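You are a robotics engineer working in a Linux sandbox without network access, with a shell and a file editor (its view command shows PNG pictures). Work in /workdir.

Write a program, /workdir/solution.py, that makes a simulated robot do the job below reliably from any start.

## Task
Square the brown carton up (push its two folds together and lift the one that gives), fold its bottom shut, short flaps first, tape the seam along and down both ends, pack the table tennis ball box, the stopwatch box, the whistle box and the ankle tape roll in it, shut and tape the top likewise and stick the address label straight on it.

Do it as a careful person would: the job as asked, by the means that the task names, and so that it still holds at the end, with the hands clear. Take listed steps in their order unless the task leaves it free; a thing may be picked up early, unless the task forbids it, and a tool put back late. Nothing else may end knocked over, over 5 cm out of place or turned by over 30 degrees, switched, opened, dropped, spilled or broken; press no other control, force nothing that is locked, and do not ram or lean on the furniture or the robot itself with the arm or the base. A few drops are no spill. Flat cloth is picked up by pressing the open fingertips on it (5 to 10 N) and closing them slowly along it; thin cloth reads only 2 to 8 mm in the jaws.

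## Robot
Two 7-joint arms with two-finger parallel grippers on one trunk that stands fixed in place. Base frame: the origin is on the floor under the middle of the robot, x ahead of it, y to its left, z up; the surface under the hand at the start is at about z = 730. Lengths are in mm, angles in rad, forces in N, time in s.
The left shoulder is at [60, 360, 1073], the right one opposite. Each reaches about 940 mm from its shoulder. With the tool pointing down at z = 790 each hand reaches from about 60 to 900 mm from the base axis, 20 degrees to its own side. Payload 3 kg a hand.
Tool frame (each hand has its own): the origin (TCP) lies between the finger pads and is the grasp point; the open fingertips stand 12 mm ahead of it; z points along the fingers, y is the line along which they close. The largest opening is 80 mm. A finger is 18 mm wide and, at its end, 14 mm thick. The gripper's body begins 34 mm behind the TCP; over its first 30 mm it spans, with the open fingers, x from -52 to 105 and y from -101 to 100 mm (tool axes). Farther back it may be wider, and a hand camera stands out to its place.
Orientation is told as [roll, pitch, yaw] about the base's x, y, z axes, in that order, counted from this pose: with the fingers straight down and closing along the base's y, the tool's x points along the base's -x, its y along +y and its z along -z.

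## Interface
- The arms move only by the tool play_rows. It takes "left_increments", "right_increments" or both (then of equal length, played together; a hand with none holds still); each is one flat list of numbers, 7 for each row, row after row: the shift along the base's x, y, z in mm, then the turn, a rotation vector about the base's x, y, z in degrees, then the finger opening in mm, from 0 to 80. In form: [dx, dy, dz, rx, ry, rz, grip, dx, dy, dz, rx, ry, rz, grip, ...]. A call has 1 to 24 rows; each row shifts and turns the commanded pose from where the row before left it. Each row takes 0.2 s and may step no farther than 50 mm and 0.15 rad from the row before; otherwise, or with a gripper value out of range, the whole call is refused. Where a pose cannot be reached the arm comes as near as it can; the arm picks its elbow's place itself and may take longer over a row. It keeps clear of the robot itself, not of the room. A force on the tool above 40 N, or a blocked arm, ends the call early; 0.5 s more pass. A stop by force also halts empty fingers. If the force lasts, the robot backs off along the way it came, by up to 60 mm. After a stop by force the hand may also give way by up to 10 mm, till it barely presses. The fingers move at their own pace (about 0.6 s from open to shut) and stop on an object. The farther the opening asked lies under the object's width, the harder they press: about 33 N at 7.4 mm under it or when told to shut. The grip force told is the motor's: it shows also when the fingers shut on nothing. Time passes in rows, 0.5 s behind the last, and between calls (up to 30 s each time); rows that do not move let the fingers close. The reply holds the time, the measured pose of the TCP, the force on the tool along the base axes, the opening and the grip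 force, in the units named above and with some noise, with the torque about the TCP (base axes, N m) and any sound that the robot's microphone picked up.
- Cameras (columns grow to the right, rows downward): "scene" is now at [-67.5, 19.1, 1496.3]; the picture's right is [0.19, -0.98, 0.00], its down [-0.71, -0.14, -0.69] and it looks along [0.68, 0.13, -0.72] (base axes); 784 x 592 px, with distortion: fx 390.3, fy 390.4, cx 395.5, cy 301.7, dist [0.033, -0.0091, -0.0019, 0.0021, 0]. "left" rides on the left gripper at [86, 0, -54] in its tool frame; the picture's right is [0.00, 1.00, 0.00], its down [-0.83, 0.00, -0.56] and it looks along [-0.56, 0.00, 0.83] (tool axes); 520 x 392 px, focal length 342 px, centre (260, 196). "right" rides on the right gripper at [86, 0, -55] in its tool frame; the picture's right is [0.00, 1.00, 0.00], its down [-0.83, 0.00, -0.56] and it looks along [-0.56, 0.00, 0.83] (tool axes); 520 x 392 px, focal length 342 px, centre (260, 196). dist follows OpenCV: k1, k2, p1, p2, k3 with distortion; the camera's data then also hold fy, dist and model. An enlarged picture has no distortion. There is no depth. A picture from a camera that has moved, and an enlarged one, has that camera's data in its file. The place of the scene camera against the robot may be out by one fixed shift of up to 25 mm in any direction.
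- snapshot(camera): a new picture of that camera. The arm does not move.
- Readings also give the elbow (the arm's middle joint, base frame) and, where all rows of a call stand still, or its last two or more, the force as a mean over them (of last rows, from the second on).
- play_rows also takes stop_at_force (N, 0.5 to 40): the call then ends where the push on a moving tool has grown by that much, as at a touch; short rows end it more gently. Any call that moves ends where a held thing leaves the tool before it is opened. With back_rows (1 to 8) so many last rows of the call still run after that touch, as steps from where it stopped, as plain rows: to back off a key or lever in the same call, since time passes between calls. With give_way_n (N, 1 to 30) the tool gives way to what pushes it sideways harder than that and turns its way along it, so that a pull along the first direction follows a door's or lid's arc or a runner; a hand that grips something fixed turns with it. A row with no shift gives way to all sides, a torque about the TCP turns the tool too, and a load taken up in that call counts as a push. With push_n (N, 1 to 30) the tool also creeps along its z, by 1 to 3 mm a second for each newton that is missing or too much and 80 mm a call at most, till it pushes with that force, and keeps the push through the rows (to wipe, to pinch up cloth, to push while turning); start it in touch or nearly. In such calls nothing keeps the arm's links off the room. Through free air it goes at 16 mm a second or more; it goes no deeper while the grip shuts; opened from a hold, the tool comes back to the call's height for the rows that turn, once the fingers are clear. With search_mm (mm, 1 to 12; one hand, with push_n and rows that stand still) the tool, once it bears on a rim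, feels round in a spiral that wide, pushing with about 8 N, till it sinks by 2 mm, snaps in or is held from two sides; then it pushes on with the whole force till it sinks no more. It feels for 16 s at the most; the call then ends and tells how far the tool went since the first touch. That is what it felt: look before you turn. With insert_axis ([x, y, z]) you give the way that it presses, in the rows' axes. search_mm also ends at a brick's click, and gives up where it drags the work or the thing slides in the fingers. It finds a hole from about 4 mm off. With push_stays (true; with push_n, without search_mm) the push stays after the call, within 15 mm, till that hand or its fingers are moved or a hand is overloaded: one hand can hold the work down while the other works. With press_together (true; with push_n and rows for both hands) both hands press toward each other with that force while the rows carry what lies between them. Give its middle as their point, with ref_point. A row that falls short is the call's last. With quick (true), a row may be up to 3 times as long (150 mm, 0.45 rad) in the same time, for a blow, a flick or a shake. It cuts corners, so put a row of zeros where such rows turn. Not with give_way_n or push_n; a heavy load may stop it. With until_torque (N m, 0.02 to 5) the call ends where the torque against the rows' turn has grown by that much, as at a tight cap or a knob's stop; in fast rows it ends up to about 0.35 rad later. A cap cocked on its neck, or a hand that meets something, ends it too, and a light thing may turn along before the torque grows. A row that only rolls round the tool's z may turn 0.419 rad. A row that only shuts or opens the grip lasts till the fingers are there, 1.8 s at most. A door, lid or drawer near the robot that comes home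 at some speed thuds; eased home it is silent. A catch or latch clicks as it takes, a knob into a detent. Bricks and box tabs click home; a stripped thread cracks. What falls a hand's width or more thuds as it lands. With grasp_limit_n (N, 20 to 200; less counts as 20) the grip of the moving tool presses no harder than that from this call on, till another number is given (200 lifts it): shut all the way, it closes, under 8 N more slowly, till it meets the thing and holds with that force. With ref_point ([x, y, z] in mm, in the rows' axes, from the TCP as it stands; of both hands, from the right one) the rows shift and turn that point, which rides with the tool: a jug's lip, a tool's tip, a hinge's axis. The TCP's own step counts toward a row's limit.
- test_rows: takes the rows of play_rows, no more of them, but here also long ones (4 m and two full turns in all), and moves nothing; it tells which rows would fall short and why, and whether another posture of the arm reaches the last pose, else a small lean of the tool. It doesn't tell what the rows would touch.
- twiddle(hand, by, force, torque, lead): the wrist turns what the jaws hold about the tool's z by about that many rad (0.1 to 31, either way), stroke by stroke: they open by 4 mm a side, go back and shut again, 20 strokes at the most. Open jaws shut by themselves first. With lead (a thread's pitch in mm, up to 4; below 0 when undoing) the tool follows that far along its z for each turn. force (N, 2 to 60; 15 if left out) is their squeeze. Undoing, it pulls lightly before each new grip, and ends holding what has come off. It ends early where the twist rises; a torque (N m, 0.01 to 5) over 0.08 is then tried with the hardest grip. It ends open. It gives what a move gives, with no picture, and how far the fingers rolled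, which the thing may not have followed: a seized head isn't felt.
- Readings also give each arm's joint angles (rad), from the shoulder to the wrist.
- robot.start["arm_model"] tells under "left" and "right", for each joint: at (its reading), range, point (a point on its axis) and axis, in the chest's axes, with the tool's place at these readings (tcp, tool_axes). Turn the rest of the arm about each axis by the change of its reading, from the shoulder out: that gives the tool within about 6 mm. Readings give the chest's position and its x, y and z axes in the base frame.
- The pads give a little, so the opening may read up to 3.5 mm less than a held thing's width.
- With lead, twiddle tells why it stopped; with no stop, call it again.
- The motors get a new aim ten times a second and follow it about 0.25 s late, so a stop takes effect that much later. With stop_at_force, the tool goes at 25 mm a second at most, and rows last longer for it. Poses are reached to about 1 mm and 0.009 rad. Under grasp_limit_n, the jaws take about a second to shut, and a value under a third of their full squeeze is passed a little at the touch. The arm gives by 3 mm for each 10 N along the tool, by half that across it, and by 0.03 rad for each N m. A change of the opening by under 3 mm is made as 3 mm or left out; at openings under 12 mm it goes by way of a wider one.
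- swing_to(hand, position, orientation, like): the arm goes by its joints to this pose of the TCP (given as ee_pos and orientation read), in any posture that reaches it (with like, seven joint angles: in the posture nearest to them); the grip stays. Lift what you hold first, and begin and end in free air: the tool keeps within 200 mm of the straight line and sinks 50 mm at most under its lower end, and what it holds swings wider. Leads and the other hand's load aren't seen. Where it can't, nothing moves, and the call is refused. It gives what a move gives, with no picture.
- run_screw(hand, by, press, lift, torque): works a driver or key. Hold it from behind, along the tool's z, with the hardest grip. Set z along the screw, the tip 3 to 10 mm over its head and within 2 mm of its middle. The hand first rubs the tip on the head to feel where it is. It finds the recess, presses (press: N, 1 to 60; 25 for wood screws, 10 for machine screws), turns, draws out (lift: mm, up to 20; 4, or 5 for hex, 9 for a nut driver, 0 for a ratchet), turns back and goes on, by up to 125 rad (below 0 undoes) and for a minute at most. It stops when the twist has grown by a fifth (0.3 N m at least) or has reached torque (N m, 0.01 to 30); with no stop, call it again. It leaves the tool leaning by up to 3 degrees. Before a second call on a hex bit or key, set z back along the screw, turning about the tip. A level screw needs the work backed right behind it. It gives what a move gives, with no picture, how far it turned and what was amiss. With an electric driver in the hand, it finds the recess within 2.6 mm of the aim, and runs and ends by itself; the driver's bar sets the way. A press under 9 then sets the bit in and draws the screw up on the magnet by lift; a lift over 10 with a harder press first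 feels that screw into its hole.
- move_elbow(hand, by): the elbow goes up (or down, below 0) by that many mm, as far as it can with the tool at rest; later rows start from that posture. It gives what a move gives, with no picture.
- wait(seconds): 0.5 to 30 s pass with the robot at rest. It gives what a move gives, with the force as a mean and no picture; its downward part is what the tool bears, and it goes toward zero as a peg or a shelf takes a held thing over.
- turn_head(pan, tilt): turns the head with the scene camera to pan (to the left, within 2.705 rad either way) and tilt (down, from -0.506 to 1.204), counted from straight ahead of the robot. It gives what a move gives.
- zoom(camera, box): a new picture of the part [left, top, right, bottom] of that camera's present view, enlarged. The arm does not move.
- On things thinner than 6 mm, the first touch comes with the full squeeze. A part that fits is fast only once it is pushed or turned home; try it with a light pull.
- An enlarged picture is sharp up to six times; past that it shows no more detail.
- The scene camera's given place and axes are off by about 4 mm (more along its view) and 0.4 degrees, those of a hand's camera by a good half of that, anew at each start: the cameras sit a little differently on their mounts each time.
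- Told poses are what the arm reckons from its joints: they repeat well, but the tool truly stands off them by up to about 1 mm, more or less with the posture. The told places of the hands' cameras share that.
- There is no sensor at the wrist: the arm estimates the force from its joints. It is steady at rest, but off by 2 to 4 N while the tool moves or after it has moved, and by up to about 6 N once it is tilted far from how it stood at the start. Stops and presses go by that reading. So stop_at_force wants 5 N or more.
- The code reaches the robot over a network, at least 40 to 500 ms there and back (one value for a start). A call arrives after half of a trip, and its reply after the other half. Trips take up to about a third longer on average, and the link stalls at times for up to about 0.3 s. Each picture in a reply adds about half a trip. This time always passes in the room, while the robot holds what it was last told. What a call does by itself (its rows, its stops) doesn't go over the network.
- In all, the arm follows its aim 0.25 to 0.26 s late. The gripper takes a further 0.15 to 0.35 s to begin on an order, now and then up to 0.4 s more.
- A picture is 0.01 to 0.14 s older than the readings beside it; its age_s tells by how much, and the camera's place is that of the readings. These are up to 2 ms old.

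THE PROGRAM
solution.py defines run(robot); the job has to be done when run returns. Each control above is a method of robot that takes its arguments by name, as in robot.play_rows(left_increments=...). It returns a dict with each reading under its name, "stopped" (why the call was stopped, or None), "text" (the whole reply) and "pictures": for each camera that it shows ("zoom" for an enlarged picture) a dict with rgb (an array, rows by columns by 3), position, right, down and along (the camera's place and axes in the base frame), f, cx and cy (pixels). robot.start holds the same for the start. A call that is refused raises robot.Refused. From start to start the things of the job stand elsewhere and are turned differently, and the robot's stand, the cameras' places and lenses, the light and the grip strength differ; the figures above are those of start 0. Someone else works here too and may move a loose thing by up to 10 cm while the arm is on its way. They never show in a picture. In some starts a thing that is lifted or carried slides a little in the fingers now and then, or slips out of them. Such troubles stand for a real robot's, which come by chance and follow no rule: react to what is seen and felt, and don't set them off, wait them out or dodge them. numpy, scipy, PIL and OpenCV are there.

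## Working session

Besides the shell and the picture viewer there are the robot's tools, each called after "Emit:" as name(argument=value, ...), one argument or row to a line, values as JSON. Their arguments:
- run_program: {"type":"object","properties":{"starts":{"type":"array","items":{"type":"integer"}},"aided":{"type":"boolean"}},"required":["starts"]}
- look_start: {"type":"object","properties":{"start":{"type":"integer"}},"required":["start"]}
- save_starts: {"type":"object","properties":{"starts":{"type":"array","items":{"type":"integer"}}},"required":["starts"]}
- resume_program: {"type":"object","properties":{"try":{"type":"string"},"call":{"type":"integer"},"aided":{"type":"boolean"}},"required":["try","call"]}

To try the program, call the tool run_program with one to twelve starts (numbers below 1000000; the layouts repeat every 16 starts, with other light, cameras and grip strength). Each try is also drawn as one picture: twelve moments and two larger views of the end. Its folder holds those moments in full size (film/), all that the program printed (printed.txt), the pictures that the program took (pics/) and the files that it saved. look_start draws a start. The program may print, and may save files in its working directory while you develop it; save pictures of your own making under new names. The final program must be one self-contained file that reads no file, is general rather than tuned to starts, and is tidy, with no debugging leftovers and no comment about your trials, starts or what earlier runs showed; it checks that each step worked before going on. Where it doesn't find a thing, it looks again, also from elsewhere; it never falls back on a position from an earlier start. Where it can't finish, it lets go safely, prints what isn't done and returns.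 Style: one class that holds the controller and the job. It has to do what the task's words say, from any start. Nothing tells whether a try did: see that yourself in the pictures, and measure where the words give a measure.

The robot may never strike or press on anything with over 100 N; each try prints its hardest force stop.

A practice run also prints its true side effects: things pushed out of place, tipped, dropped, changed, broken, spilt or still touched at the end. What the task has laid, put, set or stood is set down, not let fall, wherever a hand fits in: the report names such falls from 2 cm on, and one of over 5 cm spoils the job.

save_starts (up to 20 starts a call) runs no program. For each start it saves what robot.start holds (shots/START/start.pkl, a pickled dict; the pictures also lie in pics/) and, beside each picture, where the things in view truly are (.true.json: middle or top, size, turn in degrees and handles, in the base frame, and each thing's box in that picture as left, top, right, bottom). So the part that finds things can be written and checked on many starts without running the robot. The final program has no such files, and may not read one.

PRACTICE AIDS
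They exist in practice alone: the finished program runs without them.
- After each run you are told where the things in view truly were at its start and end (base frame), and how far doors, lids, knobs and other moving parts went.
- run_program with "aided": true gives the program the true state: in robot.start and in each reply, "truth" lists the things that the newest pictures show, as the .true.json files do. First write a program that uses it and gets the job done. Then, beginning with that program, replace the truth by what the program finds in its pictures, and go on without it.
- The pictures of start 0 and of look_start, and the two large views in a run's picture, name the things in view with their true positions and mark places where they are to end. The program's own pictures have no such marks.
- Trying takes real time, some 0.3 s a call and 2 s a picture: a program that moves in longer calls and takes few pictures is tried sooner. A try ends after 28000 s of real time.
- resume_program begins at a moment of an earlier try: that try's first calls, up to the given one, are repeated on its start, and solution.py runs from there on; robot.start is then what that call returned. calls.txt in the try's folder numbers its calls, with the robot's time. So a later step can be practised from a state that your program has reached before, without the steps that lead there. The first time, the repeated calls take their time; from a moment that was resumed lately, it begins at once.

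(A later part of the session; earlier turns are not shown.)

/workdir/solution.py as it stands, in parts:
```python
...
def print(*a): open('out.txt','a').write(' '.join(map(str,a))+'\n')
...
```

```bash
cd /workdir && ls && cat base.py
```

```text
base.py
cmds.pkl
geo.py
k2.py
kin.py
ktest.py
mont.py
o.sh
pics
runs
shots
solution.py
start0
t1.py
top.py
v
import json, pickle, time
import numpy as np, cv2
from scipy.spatial.transform import Rotation as Rot
def print(*a): open('out.txt','a').write(' '.join(map(str,a))+'\n')
DOWN=np.diag([-1.,1.,-1.])
HANDS=('left','right')
def V(*a): return np.array(a,float)
def unit(v):
    v=np.asarray(v,float);return v/np.linalg.norm(v)
def rot(axis,deg):
    if isinstance(axis,str): axis={'x':(1,0,0),'y':(0,1,0),'z':(0,0,1)}[axis]
    return Rot.from_rotvec(unit(axis)*np.radians(deg)).as_matrix()
def sin(d): return np.sin(np.radians(d))
def cos(d): return np.cos(np.radians(d))
def frame(z,x):
    z=unit(z);x=np.asarray(x,float);x=unit(x-z*(x@z));return np.column_stack([x,np.cross(z,x),z])
def at(point,R,local): return np.array(point,float)-R@np.array(local,float),R
CAMP=np.array([86,0,-54.5]);CAMA=unit([-.562,0,.827])
def campose(target,along,right,dist):
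    along=unit(along);right=unit(np.array(right)-along*(along@np.array(right,float)))
    Rc=np.column_stack([right,np.cross(along,right),along])
    Rt=np.column_stack([[0,1,0],np.cross(CAMA,[0,1,0]),CAMA])
    R=Rc@Rt.T
    return np.array(target)-along*dist-R@CAMP,R
def proj(p,P):
    d=np.asarray(P,float)-np.array(p['position'])
    z=d@np.array(p['along']);x=d@np.array(p['right'])/z;y=d@np.array(p['down'])/z
    return np.stack([p['f']*x+p['cx'],p['f']*y+p['cy']],-1)
SH={'brown carton ':'','brown carton':'C',' bottom flap':'B',' top flap':'T',' wall':'W','front':'f','back':'b','left':'l','right':'r'}
class B:
    def __init__(s,robot):
        s.r=robot;s.last=robot.start;s.T={};s.cmd={};s.t0=time.time();s.scene=None
        s.g={h:(0. if robot.start[h+'_finger_force']>8 else float(np.clip(robot.start[h+'_gripper_width'],0,80))) for h in HANDS}
        for h in HANDS:s.sync(h)
        s.took(robot.start)
        try:
            f=open('/workdir/cmds.pkl','rb');best=2.
            while 1:
                key,cmd,g=pickle.load(f);d=np.abs(key-s.key()).max()
                if d<=best:best=d;s.cmd=cmd;s.g=g
        except (EOFError,OSError): pass
    def key(s): return np.r_[s.last['t'],s.pos('left'),s.pos('right')]
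    def took(s,r):
        for t in r.get('truth') or []: s.T[t['name']]=t
        if 'left_ee_pos' in r: s.last=r
        pickle.dump({k:v for k,v in r.items() if k!='pictures'},open('log.pkl','ab'))
        s.res=r;return r
    def pos(s,h): return np.array(s.last[h+'_ee_pos'],float)
    def R(s,h): return Rot.from_euler('xyz',s.last[h+'_orientation']).as_matrix()@DOWN
    def F(s,h): return np.array(s.last[h+'_force'],float)
    def sync(s,h): s.cmd[h]=(s.pos(h),s.R(h))
    def go(s,left=None,right=None,v=40,w=8,hold=0,quiet=False,**kw):
        paths={h:(p if isinstance(p,list) else [p]) for h,p in (('left',left),('right',right)) if p is not None}
        N=max(len(p) for p in paths.values());rows={h:[] for h in paths}
        for k in range(N):
            seg={}
            for h,p in paths.items():
                q=p[min(k,len(p)-1)];p0,R0=s.cmd[h]
                p1=p0 if q[0] is None else np.array(q[0],float);R1=R0 if len(q)<2 or q[1] is None else q[1]
                if len(q)>2:s.g[h]=float(q[2])
                seg[h]=(p1-p0,np.degrees(Rot.from_matrix(R1@R0.T).as_rotvec()));s.cmd[h]=(p1,R1)
            n=int(max(1,*[np.ceil(max(np.linalg.norm(d)/v,np.linalg.norm(o)/w)-1e-6) for d,o in seg.values()]))
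            for h,(d,o) in seg.items(): rows[h]+=[[*(d/n),*(o/n),s.g[h]]]*n
        for h in rows: rows[h]+=[[0]*6+[s.g[h]]]*hold
        n=len(next(iter(rows.values())));want=dict(s.cmd)
        for i in range(0,n,24):
            s.took(s.r.play_rows(**{h+'_increments':[float(x) for r in rows[h][i:i+24] for x in r] for h in rows},**kw))
            extra=[l for l in s.last['text'].split('\n') if not l.startswith(('t:','left_','right_','chest','head','left joints','right joints','truth','stops so far'))]
            if extra: print('   !',' | '.join(extra)[:300])
            if s.last['stopped'] or 'out of reach' in s.last['text']:
                for h in rows:s.sync(h)
                if 'stop_at_force' not in kw: s.see();raise Exception('stopped')
                break
        for h in rows:
            p,R=want[h];e=s.pos(h)-p;a=np.degrees(Rot.from_matrix(R@s.R(h).T).magnitude())
            if not quiet or np.linalg.norm(e)>4 or a>2: print(h[0].upper(),p.round(0),'e',e.round(1),round(a,1),'F',s.last[h+'_force'],'w',s.last[h+'_gripper_width'],*(('ey',round(s.last[h+'_elbow'][1]),np.round(s.last[h+'_joint angles'],1)) if v>20 else ()))
        pickle.dump((s.key(),s.cmd,s.g),open('/workdir/cmds.pkl','ab'))
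        return not s.last['stopped']
    def tr(s,keys=('brown carton',)):
        o=[]
        for t in s.res.get('truth') or []:
            if any(k in t['name'] for k in keys) and 'inside' not in t['name']:
                n=t['name']
                for a,b in SH.items(): n=n.replace(a,b)
                if 'now' in t and (n in('bW','rW') or abs(t['now'])<2.5 or abs(t['now']-90)<.6): continue
                o.append(f"{n}={t['now']:.0f}" if 'now' in t else f"{n}@{[int(x) for x in t.get('centre',t.get('top'))]}y{t.get('yaw')}t{t.get('tilt')}")
        print('   T',s.last['t'],' '.join(sorted(o)))
    def see(s,P=(600,0,800),half=260,keys=('brown carton',)):
        if s.scene is None: s.scene=s.r.start['pictures'].get('scene') or s.r.snapshot(camera='scene')['pictures']['scene']
        c=proj(s.scene,P);k=half*s.scene['f']/np.linalg.norm(np.array(P)-s.scene['position'])
        s.took(s.r.zoom(camera='scene',box=[int(c[0]-k),int(c[1]-k*.755),int(c[0]+k),int(c[1]+k*.755)]));s.tr(keys)
    def snap(s,h): s.took(s.r.snapshot(camera=h));return s.res['pictures'][h]
def presspose(side,P,roll,tau,pre,g):
    """side +1 left; P point on the wall; roll: camera direction about +y from up; tau>0: camera side nearer the wall"""
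    n=V(0,-side,0);cd=rot('y',roll)@V(0,0,1)
    R=frame(n*cos(tau)-cd*sin(tau),cd);e=8*np.sign(tau)
    return (*at(P+cd*e+n*pre,R,[e,0,11.5]),g)
def flip(b,c0,c1,off,rolls,taus,lift,g,lean=0):
    """c0,c1 carton centres; off contact offset from centre at the start"""
    def both(s,pre,up=0):
        a=(rolls[1]-rolls[0])*s;c=c0+(c1-c0)*s+rot('y',a)@off+V(0,lean*(1-s),up)
        return [presspose(k,c+V(0,113.5*k,0),rolls[0]+a,taus[0]+(taus[1]-taus[0])*s,pre,g) for k in (1,-1)]
    def go(*a,**k):
        ps=[both(*x) for x in a];b.go(left=[p[0] for p in ps],right=[p[1] for p in ps],**k);b.tr()
    go((0,-25,60));go((0,-15));go((0,5),v=6);b.see()
    go(*[(s,5,lift(s)) for s in np.linspace(0,.5,6)],v=20);b.see()
    go(*[(s,5,lift(s)) for s in np.linspace(.6,1,5)],v=20)
    go((1,5,0),v=8);b.see()
    go((1,-20,0),v=8);go((1,-30,100));b.see()


def align(b,c0,yaw0,c1,yaw1=0):
    def both(s,z):
        M=rot('z',(yaw1-yaw0)*(s-.5));c=c0+(c1-c0)*s
        return [(V(*c,752+z-k)+M@V(0,k*134,0),DOWN,0) for k in (1,-1)]
    def go(ps,**k): b.go(left=[p[0] for p in ps],right=[p[1] for p in ps],**k)
    go([both(0,100),both(0,15)],quiet=True);go([both(0,-4)],v=8)
    go([both(s,-4) for s in np.linspace(0,1,8)],v=15);go([both(1,100)]);b.see(keys=('carton',))
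def square(b,X0=615,Y0=-20,X=620,Y=-20):
    G=26;OFF=-20
    def hands(A,C,pre,tl,tr,M=np.eye(3)):
        d=unit(C-A)
        RL=M@frame([0,-sin(tl),-cos(tl)],[0,1,-1]);RR=M@frame([0,sin(tr),-cos(tr)],[0,-1,-1])
        return (*at(A+d*pre,RL,[-9,0,11]),G),(*at(C-d*pre,RR,[-9,0,11]),G)
    def pose(al,be,pre,tl,tr,dz=0):
        A=V(0,220*cos(al),220*sin(al));C=V(0,-160*cos(be),160*sin(be));o=V(X0+OFF,Y0-(A[1]+C[1])/2,733.7+dz)
        return hands(A+o,C+o,pre,tl,tr)
    def go(ps,**k):
        b.go(left=[p[0] for p in ps],right=[p[1] for p in ps],**k);b.tr(('left wall',))
        if b.last['left_elbow'][1]>420:b.took(b.r.move_elbow(hand='left',by=100))
    go([pose(0,2,-6,6,6,150),pose(0,2,-6,6,6,15)],quiet=True)
    go([pose(0,2,-6,6,6),pose(0,2,8,6,6),pose(0,5,10,6,6),pose(0,10,11,6,6)],v=5)
    go([pose(*x) for x in ((0,20,9,6,12),(0,30,7,6,20),(0,40,6,6,25),(3,48,5,10,30),(8,56,4,20,35),(14,64,4,32,42))],v=10)
    go([pose(al,be,3,t,t) for al,be,t in ((19,71,42),(24,76,50),(30,81,56),(38,85,60),(46.6,88.4,64))],v=12)
    def rolled(a,z,pre=4,t=75,th=135):
        M=rot('y',a);c=V(X0+OFF+(X-X0-OFF)*a/90,Y,730+z);h=V(0,110*sin(th),-80-110*cos(th))
        return hands(c+M@h,c-M@h,pre,t,t,M)
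    go([rolled(a,12+163.5*cos(a)+150.5*sin(a),t=64+a/6) for a in range(0,46,9)],v=20);b.see()
    go([rolled(a,12+163.5*cos(a)+150.5*sin(a),t=64+a/6) for a in range(54,91,9)]+[rolled(90,151,t=79)],v=15);b.see()
    for th in (125,115,105,95,85):
        go([rolled(90,151,0,79,th)],v=10)
    go([rolled(90,151,-8,79,85)],v=10);b.see()
    b.go(left=(b.cmd['left'][0]+[0,15,150],),right=(b.cmd['right'][0]+[-10,-15,150],));b.see()
Z=V(0,0,1)
def flapframe(b,name,end='bottom'):
    opp={'left':'right','right':'left','front':'back','back':'front'}[name]
    t=b.T[f'brown carton {name} {end} flap'];o=b.T[f'brown carton {opp} {end} flap']
    P=V(*t['pivot']);a=V(*t['axis']);a[2]=0;a=unit(a);n=np.cross(Z,a)
    if n@(V(*o['pivot'])-P)<0:n=-n
    return P,n,np.cross(Z,n)

def centre(b):
    b.see();t=b.T['brown carton'];M=rot('z',(t['yaw']+45)%180-45)
    return V(*t['centre'])+M@V(0,-81.75,47),M
def run(robot):
    import traceback
    b=B(robot)
    try: main(b)
    except Exception: print(traceback.format_exc()[-400:])
HOME={'left':(V(450,330,1080),[-0.1,-0.45,0.15,2.5,0.05,1.1,0]),'right':(V(450,-330,1080),[-0.1,-0.45,0.15,2.5,0.05,1.1,0])}
def home(b,h):
    b.took(b.r.swing_to(hand=h,position=list(HOME[h][0]),orientation=[0,0,0],like=HOME[h][1]));b.cmd[h]=(HOME[h][0],DOWN)
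def upright(az): return rot('z',az-180)@DOWN
def turn(b,c1,yaw1=15):
    c,M=centre(b);yaw0=np.degrees(np.arctan2(M[1,0],M[0,0]))
    sh=(V(*b.T['brown carton']['centre'])-c)@M[:,0]
    def both(s,up,g):
        T=rot('z',yaw0+(yaw1-yaw0)*s);o=c+(V(*c1,c[2])-c)*s
        return [(o+T@V(k*(70+sh*(1-s)),k*81.8,72+up),T@upright(90-90*k),g) for k in (1,-1)]
    def go(ps,**k): b.go(left=[p[0] for p in ps],right=[p[1] for p in ps],**k)
    go([both(0,70,36),both(0,0,36)]);go([both(0,0,0)],hold=3,grasp_limit_n=20,quiet=True)
    go([both(s,5,0) for s in np.linspace(0,1,12)]+[both(1,0,0)],v=21)
    go([both(1,0,24)],hold=2,quiet=True);go([both(1,70,24)],quiet=True);b.see()
def shut(b):
    home(b,'left')
    for k in (-1,1):
        c,M=centre(b);R=M@rot('x',15)@upright(90)
        def arc(f,r=80,pre=3,e=0): return (*at(c+M@V(k*(110-r*sin(f)-e),-12,r*cos(f)-pre),R,[-9,0,12]),0)
        b.go(right=[arc(0,150),arc(0,88)])
        b.go(right=[arc(f,pre=3-f/20) for f in range(0,91,5)]+[arc(f,67,-1.5,13) for f in range(95,131,5)],v=10);b.see()
        b.go(right=[arc(f,67,-1.5,13) for f in (120,110,100)]+[arc(90,85,-20),arc(90,100,-120)],v=20,quiet=True)
    c,M=centre(b);R=M@rot('x',20)@upright(90)
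    b.go(right=[(*at(c+M@V(0,-15,90),R,[-9,0,12]),80)],hold=2,quiet=True)
    b.go(right=[at(c+M@V(0,-15,0),R,[-9,0,12])],v=10)
def longs(b):
    c,M=centre(b);R=b.cmd['right'][1]
    RL=M@rot('x',-22)@rot('y',-22)@upright(90)
    def arc(f,r=80,pre=3): return (*at(c+M@V(-92,81.5-r*sin(f),4+r*cos(f)-pre),RL,[0,40,12]),80)
    b.go(left=[arc(0,140),arc(0,88)])
    b.go(left=[arc(f,pre=3-f/20) for f in range(0,51,5)],v=10);b.see()
    b.go(right=[at(c+M@V(10,-25,130),R,[-9,0,12]),(c+M@V(40,-130,170),R,0)],v=20);b.see()
    b.go(left=[arc(f,pre=3-f/20) for f in range(55,91,5)],v=10);b.see()
    b.go(left=[arc(f,pre=-3) for f in range(80,30,-10)]+[arc(30,pre=-70)],v=20);home(b,'left');home(b,'right')
    c,M=centre(b);R=M@upright(-90)
    def arc(f,r=80,pre=3): return at(c+M@V(0,-81.5+r*sin(f),4+r*cos(f)-pre),R,[0,0,12])
    b.go(right=[arc(0,130),arc(0,88)])
    b.go(right=[arc(f,pre=3-f/20) for f in range(0,91,5)],v=10);b.see()
    b.go(right=[arc(f,pre=-3) for f in range(80,30,-10)]+[arc(30,pre=-70)],v=20);home(b,'right');b.see()
def probe(b,h,poses):
    p0,R0=b.cmd[h];rows=[]
    for p,R,*g in poses:
        rows+=[*(p-p0),*np.degrees(Rot.from_matrix(R@R0.T).as_rotvec()),g[0] if g else b.g[h]];p0,R0=p,R
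    return b.r.test_rows(**{h+'_increments':[float(x) for x in rows]})['text']
np.set_printoptions(suppress=True)
def holdlong(b):
    c,M=centre(b);R=M@rot('z',-20)@rot('y',-25)@DOWN;r=66
    def at_(f,pre=0): return (*at(c+M@V(-82,0,4+r*cos(f)+3.5*sin(f)-pre),R,[9,0,12]),min(80,2*(80-r*sin(f)+3.5*cos(f))/cos(20)))
    b.go(left=[at_(40,-60),at_(40,-10)],hold=1)
    b.go(left=[at_(f,(f-40)/10) for f in np.linspace(40,90,17)]+[at_(90,10)],v=10);b.see()
def gunpose(c,M,x,z,e): return at(c+M@V(x,0,z),M@frame([0,1,0],[-cos(e),0,sin(e)]),[-183,-34,0])
def gunstate(b):
    g=b.T['red tape gun'];R=b.R('right');p=b.pos('right');h=R.T@(V(*g['handles'][0])-p);m=R.T@(V(*g['centre'])-p)
    print('     gun',(h-[50,0,0]).round(),(m-[-43,17,0]).round(),'Tq',b.last['right_torque'],[t for t in b.res['truth'] if 'tape' in t['name'] and 'gun' not in t['name'] and 'ankle' not in t['name']])
def flip(b,c1,yaw1=15):
    c,M=centre(b);c0=c-Z*47;c1=V(*c1,784.5);off=V(0,0,12)
    def both(s,pre,up=0):
        T=rot('y',180*s);o=c0+(c1-c0)*s+Z*up;cd=T@-Z;tau=-28+66*s;e=8*np.clip(tau/3,-1,1);out=[]
        for k in (1,-1):
            n=V(0,-k,0);out.append((*at(o+M@(T@off+n*(pre-83.5)+cd*e),M@frame(n*cos(tau)-cd*sin(tau),cd),[e,0,11.5]),70))
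        return out
    def go(ps,**k): b.go(left=[p[0] for p in ps],right=[p[1] for p in ps],**k)
    def lift(s):
        a=180*s;need=730+12+113.5*abs(sin(a))+max(131*cos(a),-54.5*cos(a));return max(need-(c0+(c1-c0)*s)[2],10)
    b.go(left=(c+M@V(0,230,120),M@upright(90)),right=(c+M@V(0,-230,120),M@upright(-90)))
    go([both(0,-30,60),both(0,-15)]);go([both(0,5)],v=6)
    for s in np.linspace(0,.5,7): go([both(s,5,lift(s)+5)],v=20);b.see()
    go([both(s,5,lift(s)) for s in np.linspace(.5,1,12)],v=21);b.see()
    go([both(1,5,0)],v=6);go([both(1,-20,0)],v=8,quiet=True);go([both(1,-50,60),both(1,-60,200)],quiet=True);b.see()
def pack(b,name,lean,z,push=None,tilt=18):
    b.see((590,320,760),keys=(name,));t=b.T[name];w,h=t['size'][1:];az=(t['yaw']-45)%180+45
    if 'roll' in name: az=140
    Rp=rot('z',az-90)@rot('x',tilt)@upright(90);P=V(*t['centre'][:2],740+h-3)
    b.go(left=[(V(*P[:2],970),Rp,w+18),(P+Z*30,)],quiet=True);b.go(left=(P,),v=15,quiet=True);b.go(left=(P,None,0),hold=3,grasp_limit_n=20)
    c,M=centre(b);c[2]=0
    def here(f,z,y=-5,dx=0): return c+M@V(dx-69*sin(f),y,z),M@rot('y',f)@rot('x',tilt)@upright(90)
    b.go(left=[(V(*P[:2],990),),here(0,990,5)],quiet=True)
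    b.go(left=[here(0,865,5),here(0,845,-7),here(0,820,-7),here(0,max(z+10,805))],v=15)
    side=-np.sign(lean) if push else 0
    b.go(left=[here(lean,z+10,dx=3*side),here(lean,z,dx=3*side)],v=7);b.see(keys=(name,'carton'))
    b.go(left=(None,None,w+8),hold=2,quiet=True)
    b.go(left=[here(lean,z+12,dx=-side),here(lean/2,z+25)],v=10)
    if side:
        b.go(left=[(*here(push[0],z+25),0)],hold=3,v=15,quiet=True)
        b.go(left=here(push[0],push[2]),v=7)
        b.go(left=[here(push[1],push[2],dx=3*side)]+[(None,None,g) for g in range(20,81,10)],hold=1,v=7);b.see(keys=(name,'carton'))
    b.go(left=[here(0,820,-7),here(0,845,-7),here(0,970,0)],v=25,quiet=True);b.snap('left');b.tr((name,));b.see(keys=(name,'carton'))
def tape(b):
    b.see((600,-340,770),keys=('gun',));g=b.T['red tape gun'];G=rot('z',g['yaw']);P=V(*g['handles'][0])+G@V(50,0,0)
    b.go(right=[(P+Z*100,G@DOWN,50),(P,)],quiet=True);b.go(right=[(P,None,0)],hold=3,grasp_limit_n=200,quiet=True)
    c,M=centre(b);holdlong(b);p,R=gunpose(c,M,160,40,80)
    b.go(right=[(P+Z*200,),(V(680,-220,c[2]+220),R),(p,R)]);b.see()
    def go(ps,v=8): b.go(right=[gunpose(c,M,*p) for p in ps],v=v)
    go([(145,-50,85)],15)
    go([(120,-50,85),(120,0,85),(117,9,83),(108,16,80),(40,16,80)]);b.see()
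    p,R=b.cmd['left'];b.go(left=[(p-R[:,2]*40,),(p+V(-30,200,100),DOWN)],quiet=True)
    go([(-95,16,80),(-100,18,35)])
    R=M@rot('x',-25)@upright(90)
    b.go(left=[(*at(c+M@V(60,45,40),R,[9,0,12]),40)],quiet=True);b.go(left=[at(c+M@V(60,45,-3),R,[9,0,12])],v=8)
    go([(-115,18,35),(-125,12,35),(-129,0,35),(-121,-6,35),(-121,-50,35)]);b.see()
    go([(-121,-50,e) for e in (39,43,47,51)])
    go([(-150,-50,51),(-180,50,80)],20)
    b.go(left=(b.cmd['left'][0]+V(0,100,120),),quiet=True);home(b,'left')
    b.go(right=[(V(560,-250,c[2]+220),),(P+Z*200,G@DOWN),(P+Z*15,)]);b.go(right=(P,),v=5);b.go(right=(P,None,50),hold=3,quiet=True);b.go(right=(P+Z*200,),quiet=True);home(b,'right');b.see(keys=('gun','carton'))
```

```bash
cd /workdir && for r in 029_start1 037_start1 038_start1 041_start20; do echo "#### $r"; sed -n '/^def main/,$p' runs/$r/solution.py; done; nproc; free -g; python3 -c "import cv2,scipy,numpy,sys;print(cv2.__version__,scipy.__version__,numpy.__version__,sys.version)"
```

```text
#### 029_start1
def main(b):
    c,M=centre(b);c0=c-Z*47;c1=V(c[0],c[1],784.5);off=V(0,0,-28)
    def both(s,pre,up=0,p1=15):
        T=rot('y',180*s);o=c0+(c1-c0)*s+Z*up;cd=T@-Z;tau=-15+(15+p1)*s;e=8*np.clip(tau/3,-1,1);out=[]
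        for k in (1,-1):
            n=V(0,-k,0);out.append((*at(o+M@(T@off+n*(pre-83.5)+cd*e),M@frame(n*cos(tau)-cd*sin(tau),cd),[e,0,11.5]),70))
        return out
    def go(ps,**k): b.go(left=[p[0] for p in ps],right=[p[1] for p in ps],**k)
    def lift(s):
        a=180*s;need=730+12+113.5*abs(sin(a))+max(131*cos(a),-54.5*cos(a));return max(need-(c0+(c1-c0)*s)[2],10)
    b.go(left=(c+M@V(0,230,120),M@upright(90)),right=(c+M@V(0,-230,120),M@upright(-90)),quiet=True)
    go([both(0,-30,90),both(0,-12,60),both(0,-12)]);go([both(0,5)],v=6);b.see()
    go([both(0,5,12)],v=6);b.see()
    go([both(s,5,lift(s)) for s in np.linspace(0,.5,12)],v=21);b.see()
    go([both(s,5,lift(s)) for s in np.linspace(.5,1,12)],v=21);b.see()
    for p in (18,21,24,27,30,35):
        go([both(1,5,12,p)],v=6,quiet=True);b.see()
    go([both(1,5,0,35)],v=6);go([both(1,-20,0,35)],v=8,quiet=True);go([both(1,-50,60,35),both(1,-60,200,35)],quiet=True);b.see()
    home(b,'left');home(b,'right');b.see()
#### 037_start1
def main(b):
    b.see((800,295,800),110,keys=('label',));t=b.T['address label'];L=rot('z',t['yaw']+90);E=V(*t['centre'])+L@V(-57,0,0)
    R=L@frame([cos(40),0,-sin(40)],[0,1,0])
    def tip(x,z,g): return (*at(E+L@V(x,0,z),R,[0,g/2,12]),g)
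    def see(): b.see(b.pos('left')+V(40,0,-20),110,keys=('address',))
    b.go(right=[(V(650,-80,950),rot('x',30)@upright(90)),campose(E+V(50,0,30),V(.15,1,-.5),V(-1,0,0),380) if 0 else (V(700,20,900),rot('x',40)@upright(-100))])
    b.go(left=[(E+V(-30,0,130),rot('z',70)@R,24),(E+V(-30,0,100),rot('z',35)@R),tip(-15,40,24),tip(-5,6,24)])
    b.go(left=[tip(14,6,24),tip(14,1,24)],v=5);b.snap('left');see()
    b.go(left=[tip(14,1,g) for g in (20,16,12,8,4,0)],hold=2,grasp_limit_n=20);b.snap('left');see();b.snap('right')
    for x,z in((15,15),(20,35),(28,55),(40,80),(45,120)):
        b.go(left=tip(x,z,0),v=6);b.snap('left');b.tr(('address',))
    see();b.snap('right')
#### 038_start1
def main(b):
    M=rot('z',16);c=V(551,57,782)+M@V(0,-81.75,47);E=c+M@V(-57,38,6)
    R=M@frame([cos(48),0,-sin(48)],[0,1,0])
    def tip(x,z,g=0): return (*at(E+M@V(x,0,z),R,[0,-g/2,12]),g)
    def see(): b.snap('left');b.tr(('address',))
    home(b,'right')
    b.go(left=[(b.cmd['left'][0]+Z*40,),tip(55,120)],v=25);see()
    for x,z in((55,85),(42,70),(30,50),(22,30),(19,16)):
        b.go(left=tip(x,z),v=6);see()
    b.go(left=[tip(19,16,g) for g in (4,8,12,16)],hold=2);see()
    b.go(left=tip(5,16,16),v=5);see()
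    b.go(left=tip(-15,16,16),v=5);see()
    b.go(left=tip(-40,30,16),v=5);see()
    R=M@upright(90)
    b.go(left=[(E+Z*100,M@rot('z',50)@frame([cos(48),0,-sin(48)],[0,1,0])),(E+M@V(57,0,70),R,0)]);see()
    for x in (95,57,19):
        b.go(left=(E+M@V(x,0,30),),quiet=True);b.go(left=(E+M@V(x,0,7),),v=8);b.go(left=(E+M@V(x,0,30),),quiet=True)
    b.go(left=(E+M@V(57,0,70),));see();home(b,'left');b.see(c,150,keys=('address',))
#### 041_start20
def main(b):
    D=[]
    def keep(tag):
        p=dict(next(iter(b.res['pictures'].values())));p['rgb']=cv2.imencode('.png',p['rgb'])[1]
        pickle.dump(dict(tag=tag,pic=p,truth=dict(b.T),state={k:v for k,v in b.last.items() if k not in('pictures','truth','text')}),open('data.pkl','ab'))
    def see(tag,P,half): b.see(P,half,keys=());keep(tag)
    def pos(n): return V(*b.T[n]['centre'])
    b.took(b.r.turn_head(pan=0,tilt=.85));home(b,'left');home(b,'right')
    b.took(b.r.snapshot(camera='scene'));b.scene=b.res['pictures']['scene'];keep('scene')
    see('survey',(560,40,730),620)
    M=rot('z',b.T['brown carton inside']['yaw']);c=pos('brown carton left wall')+M@V(110,0,-6)
    see('flat',c,300);see('goods',pos('gear board'),220);see('gun',pos('red tape gun'),240);see('label',pos('address label'),150)
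    T0={n:pos(n) for n in b.T if 'centre' in b.T[n]}
    def moved(tag):
        for n in T0:
            if np.linalg.norm(pos(n)-T0[n])>4 and 'plug' not in n and 'flap' not in n and 'wall' not in n: print('MOVED',tag,b.last['t'],n,T0[n],pos(n),b.T[n].get('yaw'),b.T[n].get('tilt'));T0[n]=pos(n)
    for x,y,z,t,az in ((470,170,1000,45,90),(640,110,880,55,60)):
        b.go(left=(V(x,y,z),rot('x',-t)@upright(az)),right=(V(x,-y,z),rot('x',t)@upright(-az)),quiet=True)
        for h in HANDS:see('cal '+h,b.pos(h)+b.R(h)@V(-41,0,-66),120)
    moved('cal');home(b,'left');home(b,'right')
    b.go(left=(c+Z*40,DOWN),quiet=True);b.snap('left');keep('w flat');moved('carton');b.go(left=(c+Z*200,),quiet=True);home(b,'left')
    g=b.T['red tape gun'];G=rot('z',g['yaw']);P=V(*g['handles'][0])+G@V(50,0,0)
    b.go(right=(P+Z*70,G@DOWN,60),quiet=True);b.snap('right');keep('w gun');moved('gun');home(b,'right')
    for name in ('table tennis ball box','stopwatch box','whistle box','ankle tape roll'):
        for k in range(2):
            t=b.T[name];w,h=t['size'][1:];az=(t['yaw']-45)%180+45
            if 'roll' in name: az=140
            P=V(*t['centre'])+Z*(h/2-(12 if h>35 else 3));b.go(left=(P+Z*60,rot('z',az-90)@rot('x',15)@upright(90),80),quiet=True);b.snap('left');keep('w '+name);moved(name)
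            if np.linalg.norm(pos(name)-t['centre'])<4:break
        b.go(left=(P+Z*25,None,w+14),v=20,quiet=True);b.go(left=(P,),v=5,quiet=True,stop_at_force=10);b.go(left=(P,None,0),hold=3,grasp_limit_n=20,quiet=True)
        try:
            b.go(left=[(P+Z*200,),(P+V(0,-250,200),),(P+Z*200,),(P+Z*20,)],quiet=True);b.snap('left');print('HELD',name,pos(name)-t['centre'],b.T[name]['tilt'],b.last['left_gripper_width']);keep('held '+name)
            b.go(left=(P+Z*3,),quiet=True);b.go(left=(None,None,w+18),hold=2,quiet=True);b.go(left=(P+Z*70,),quiet=True)
        except Exception:
            b.go(left=(b.pos('left')+Z*50,None,80),quiet=True);home(b,'left');see('lost',(560,40,730),620);moved('lost')
    home(b,'left');see('end',(560,40,730),620);moved('end')
2
               total        used        free      shared  buff/cache   available
Mem:               3           0           3           0           0           3
Swap:              0           0           0
4.12.0 1.16.1 2.3.5 3.13.15 (main, Aug  5 2026, 12:25:43) [GCC 15.3.0]
```

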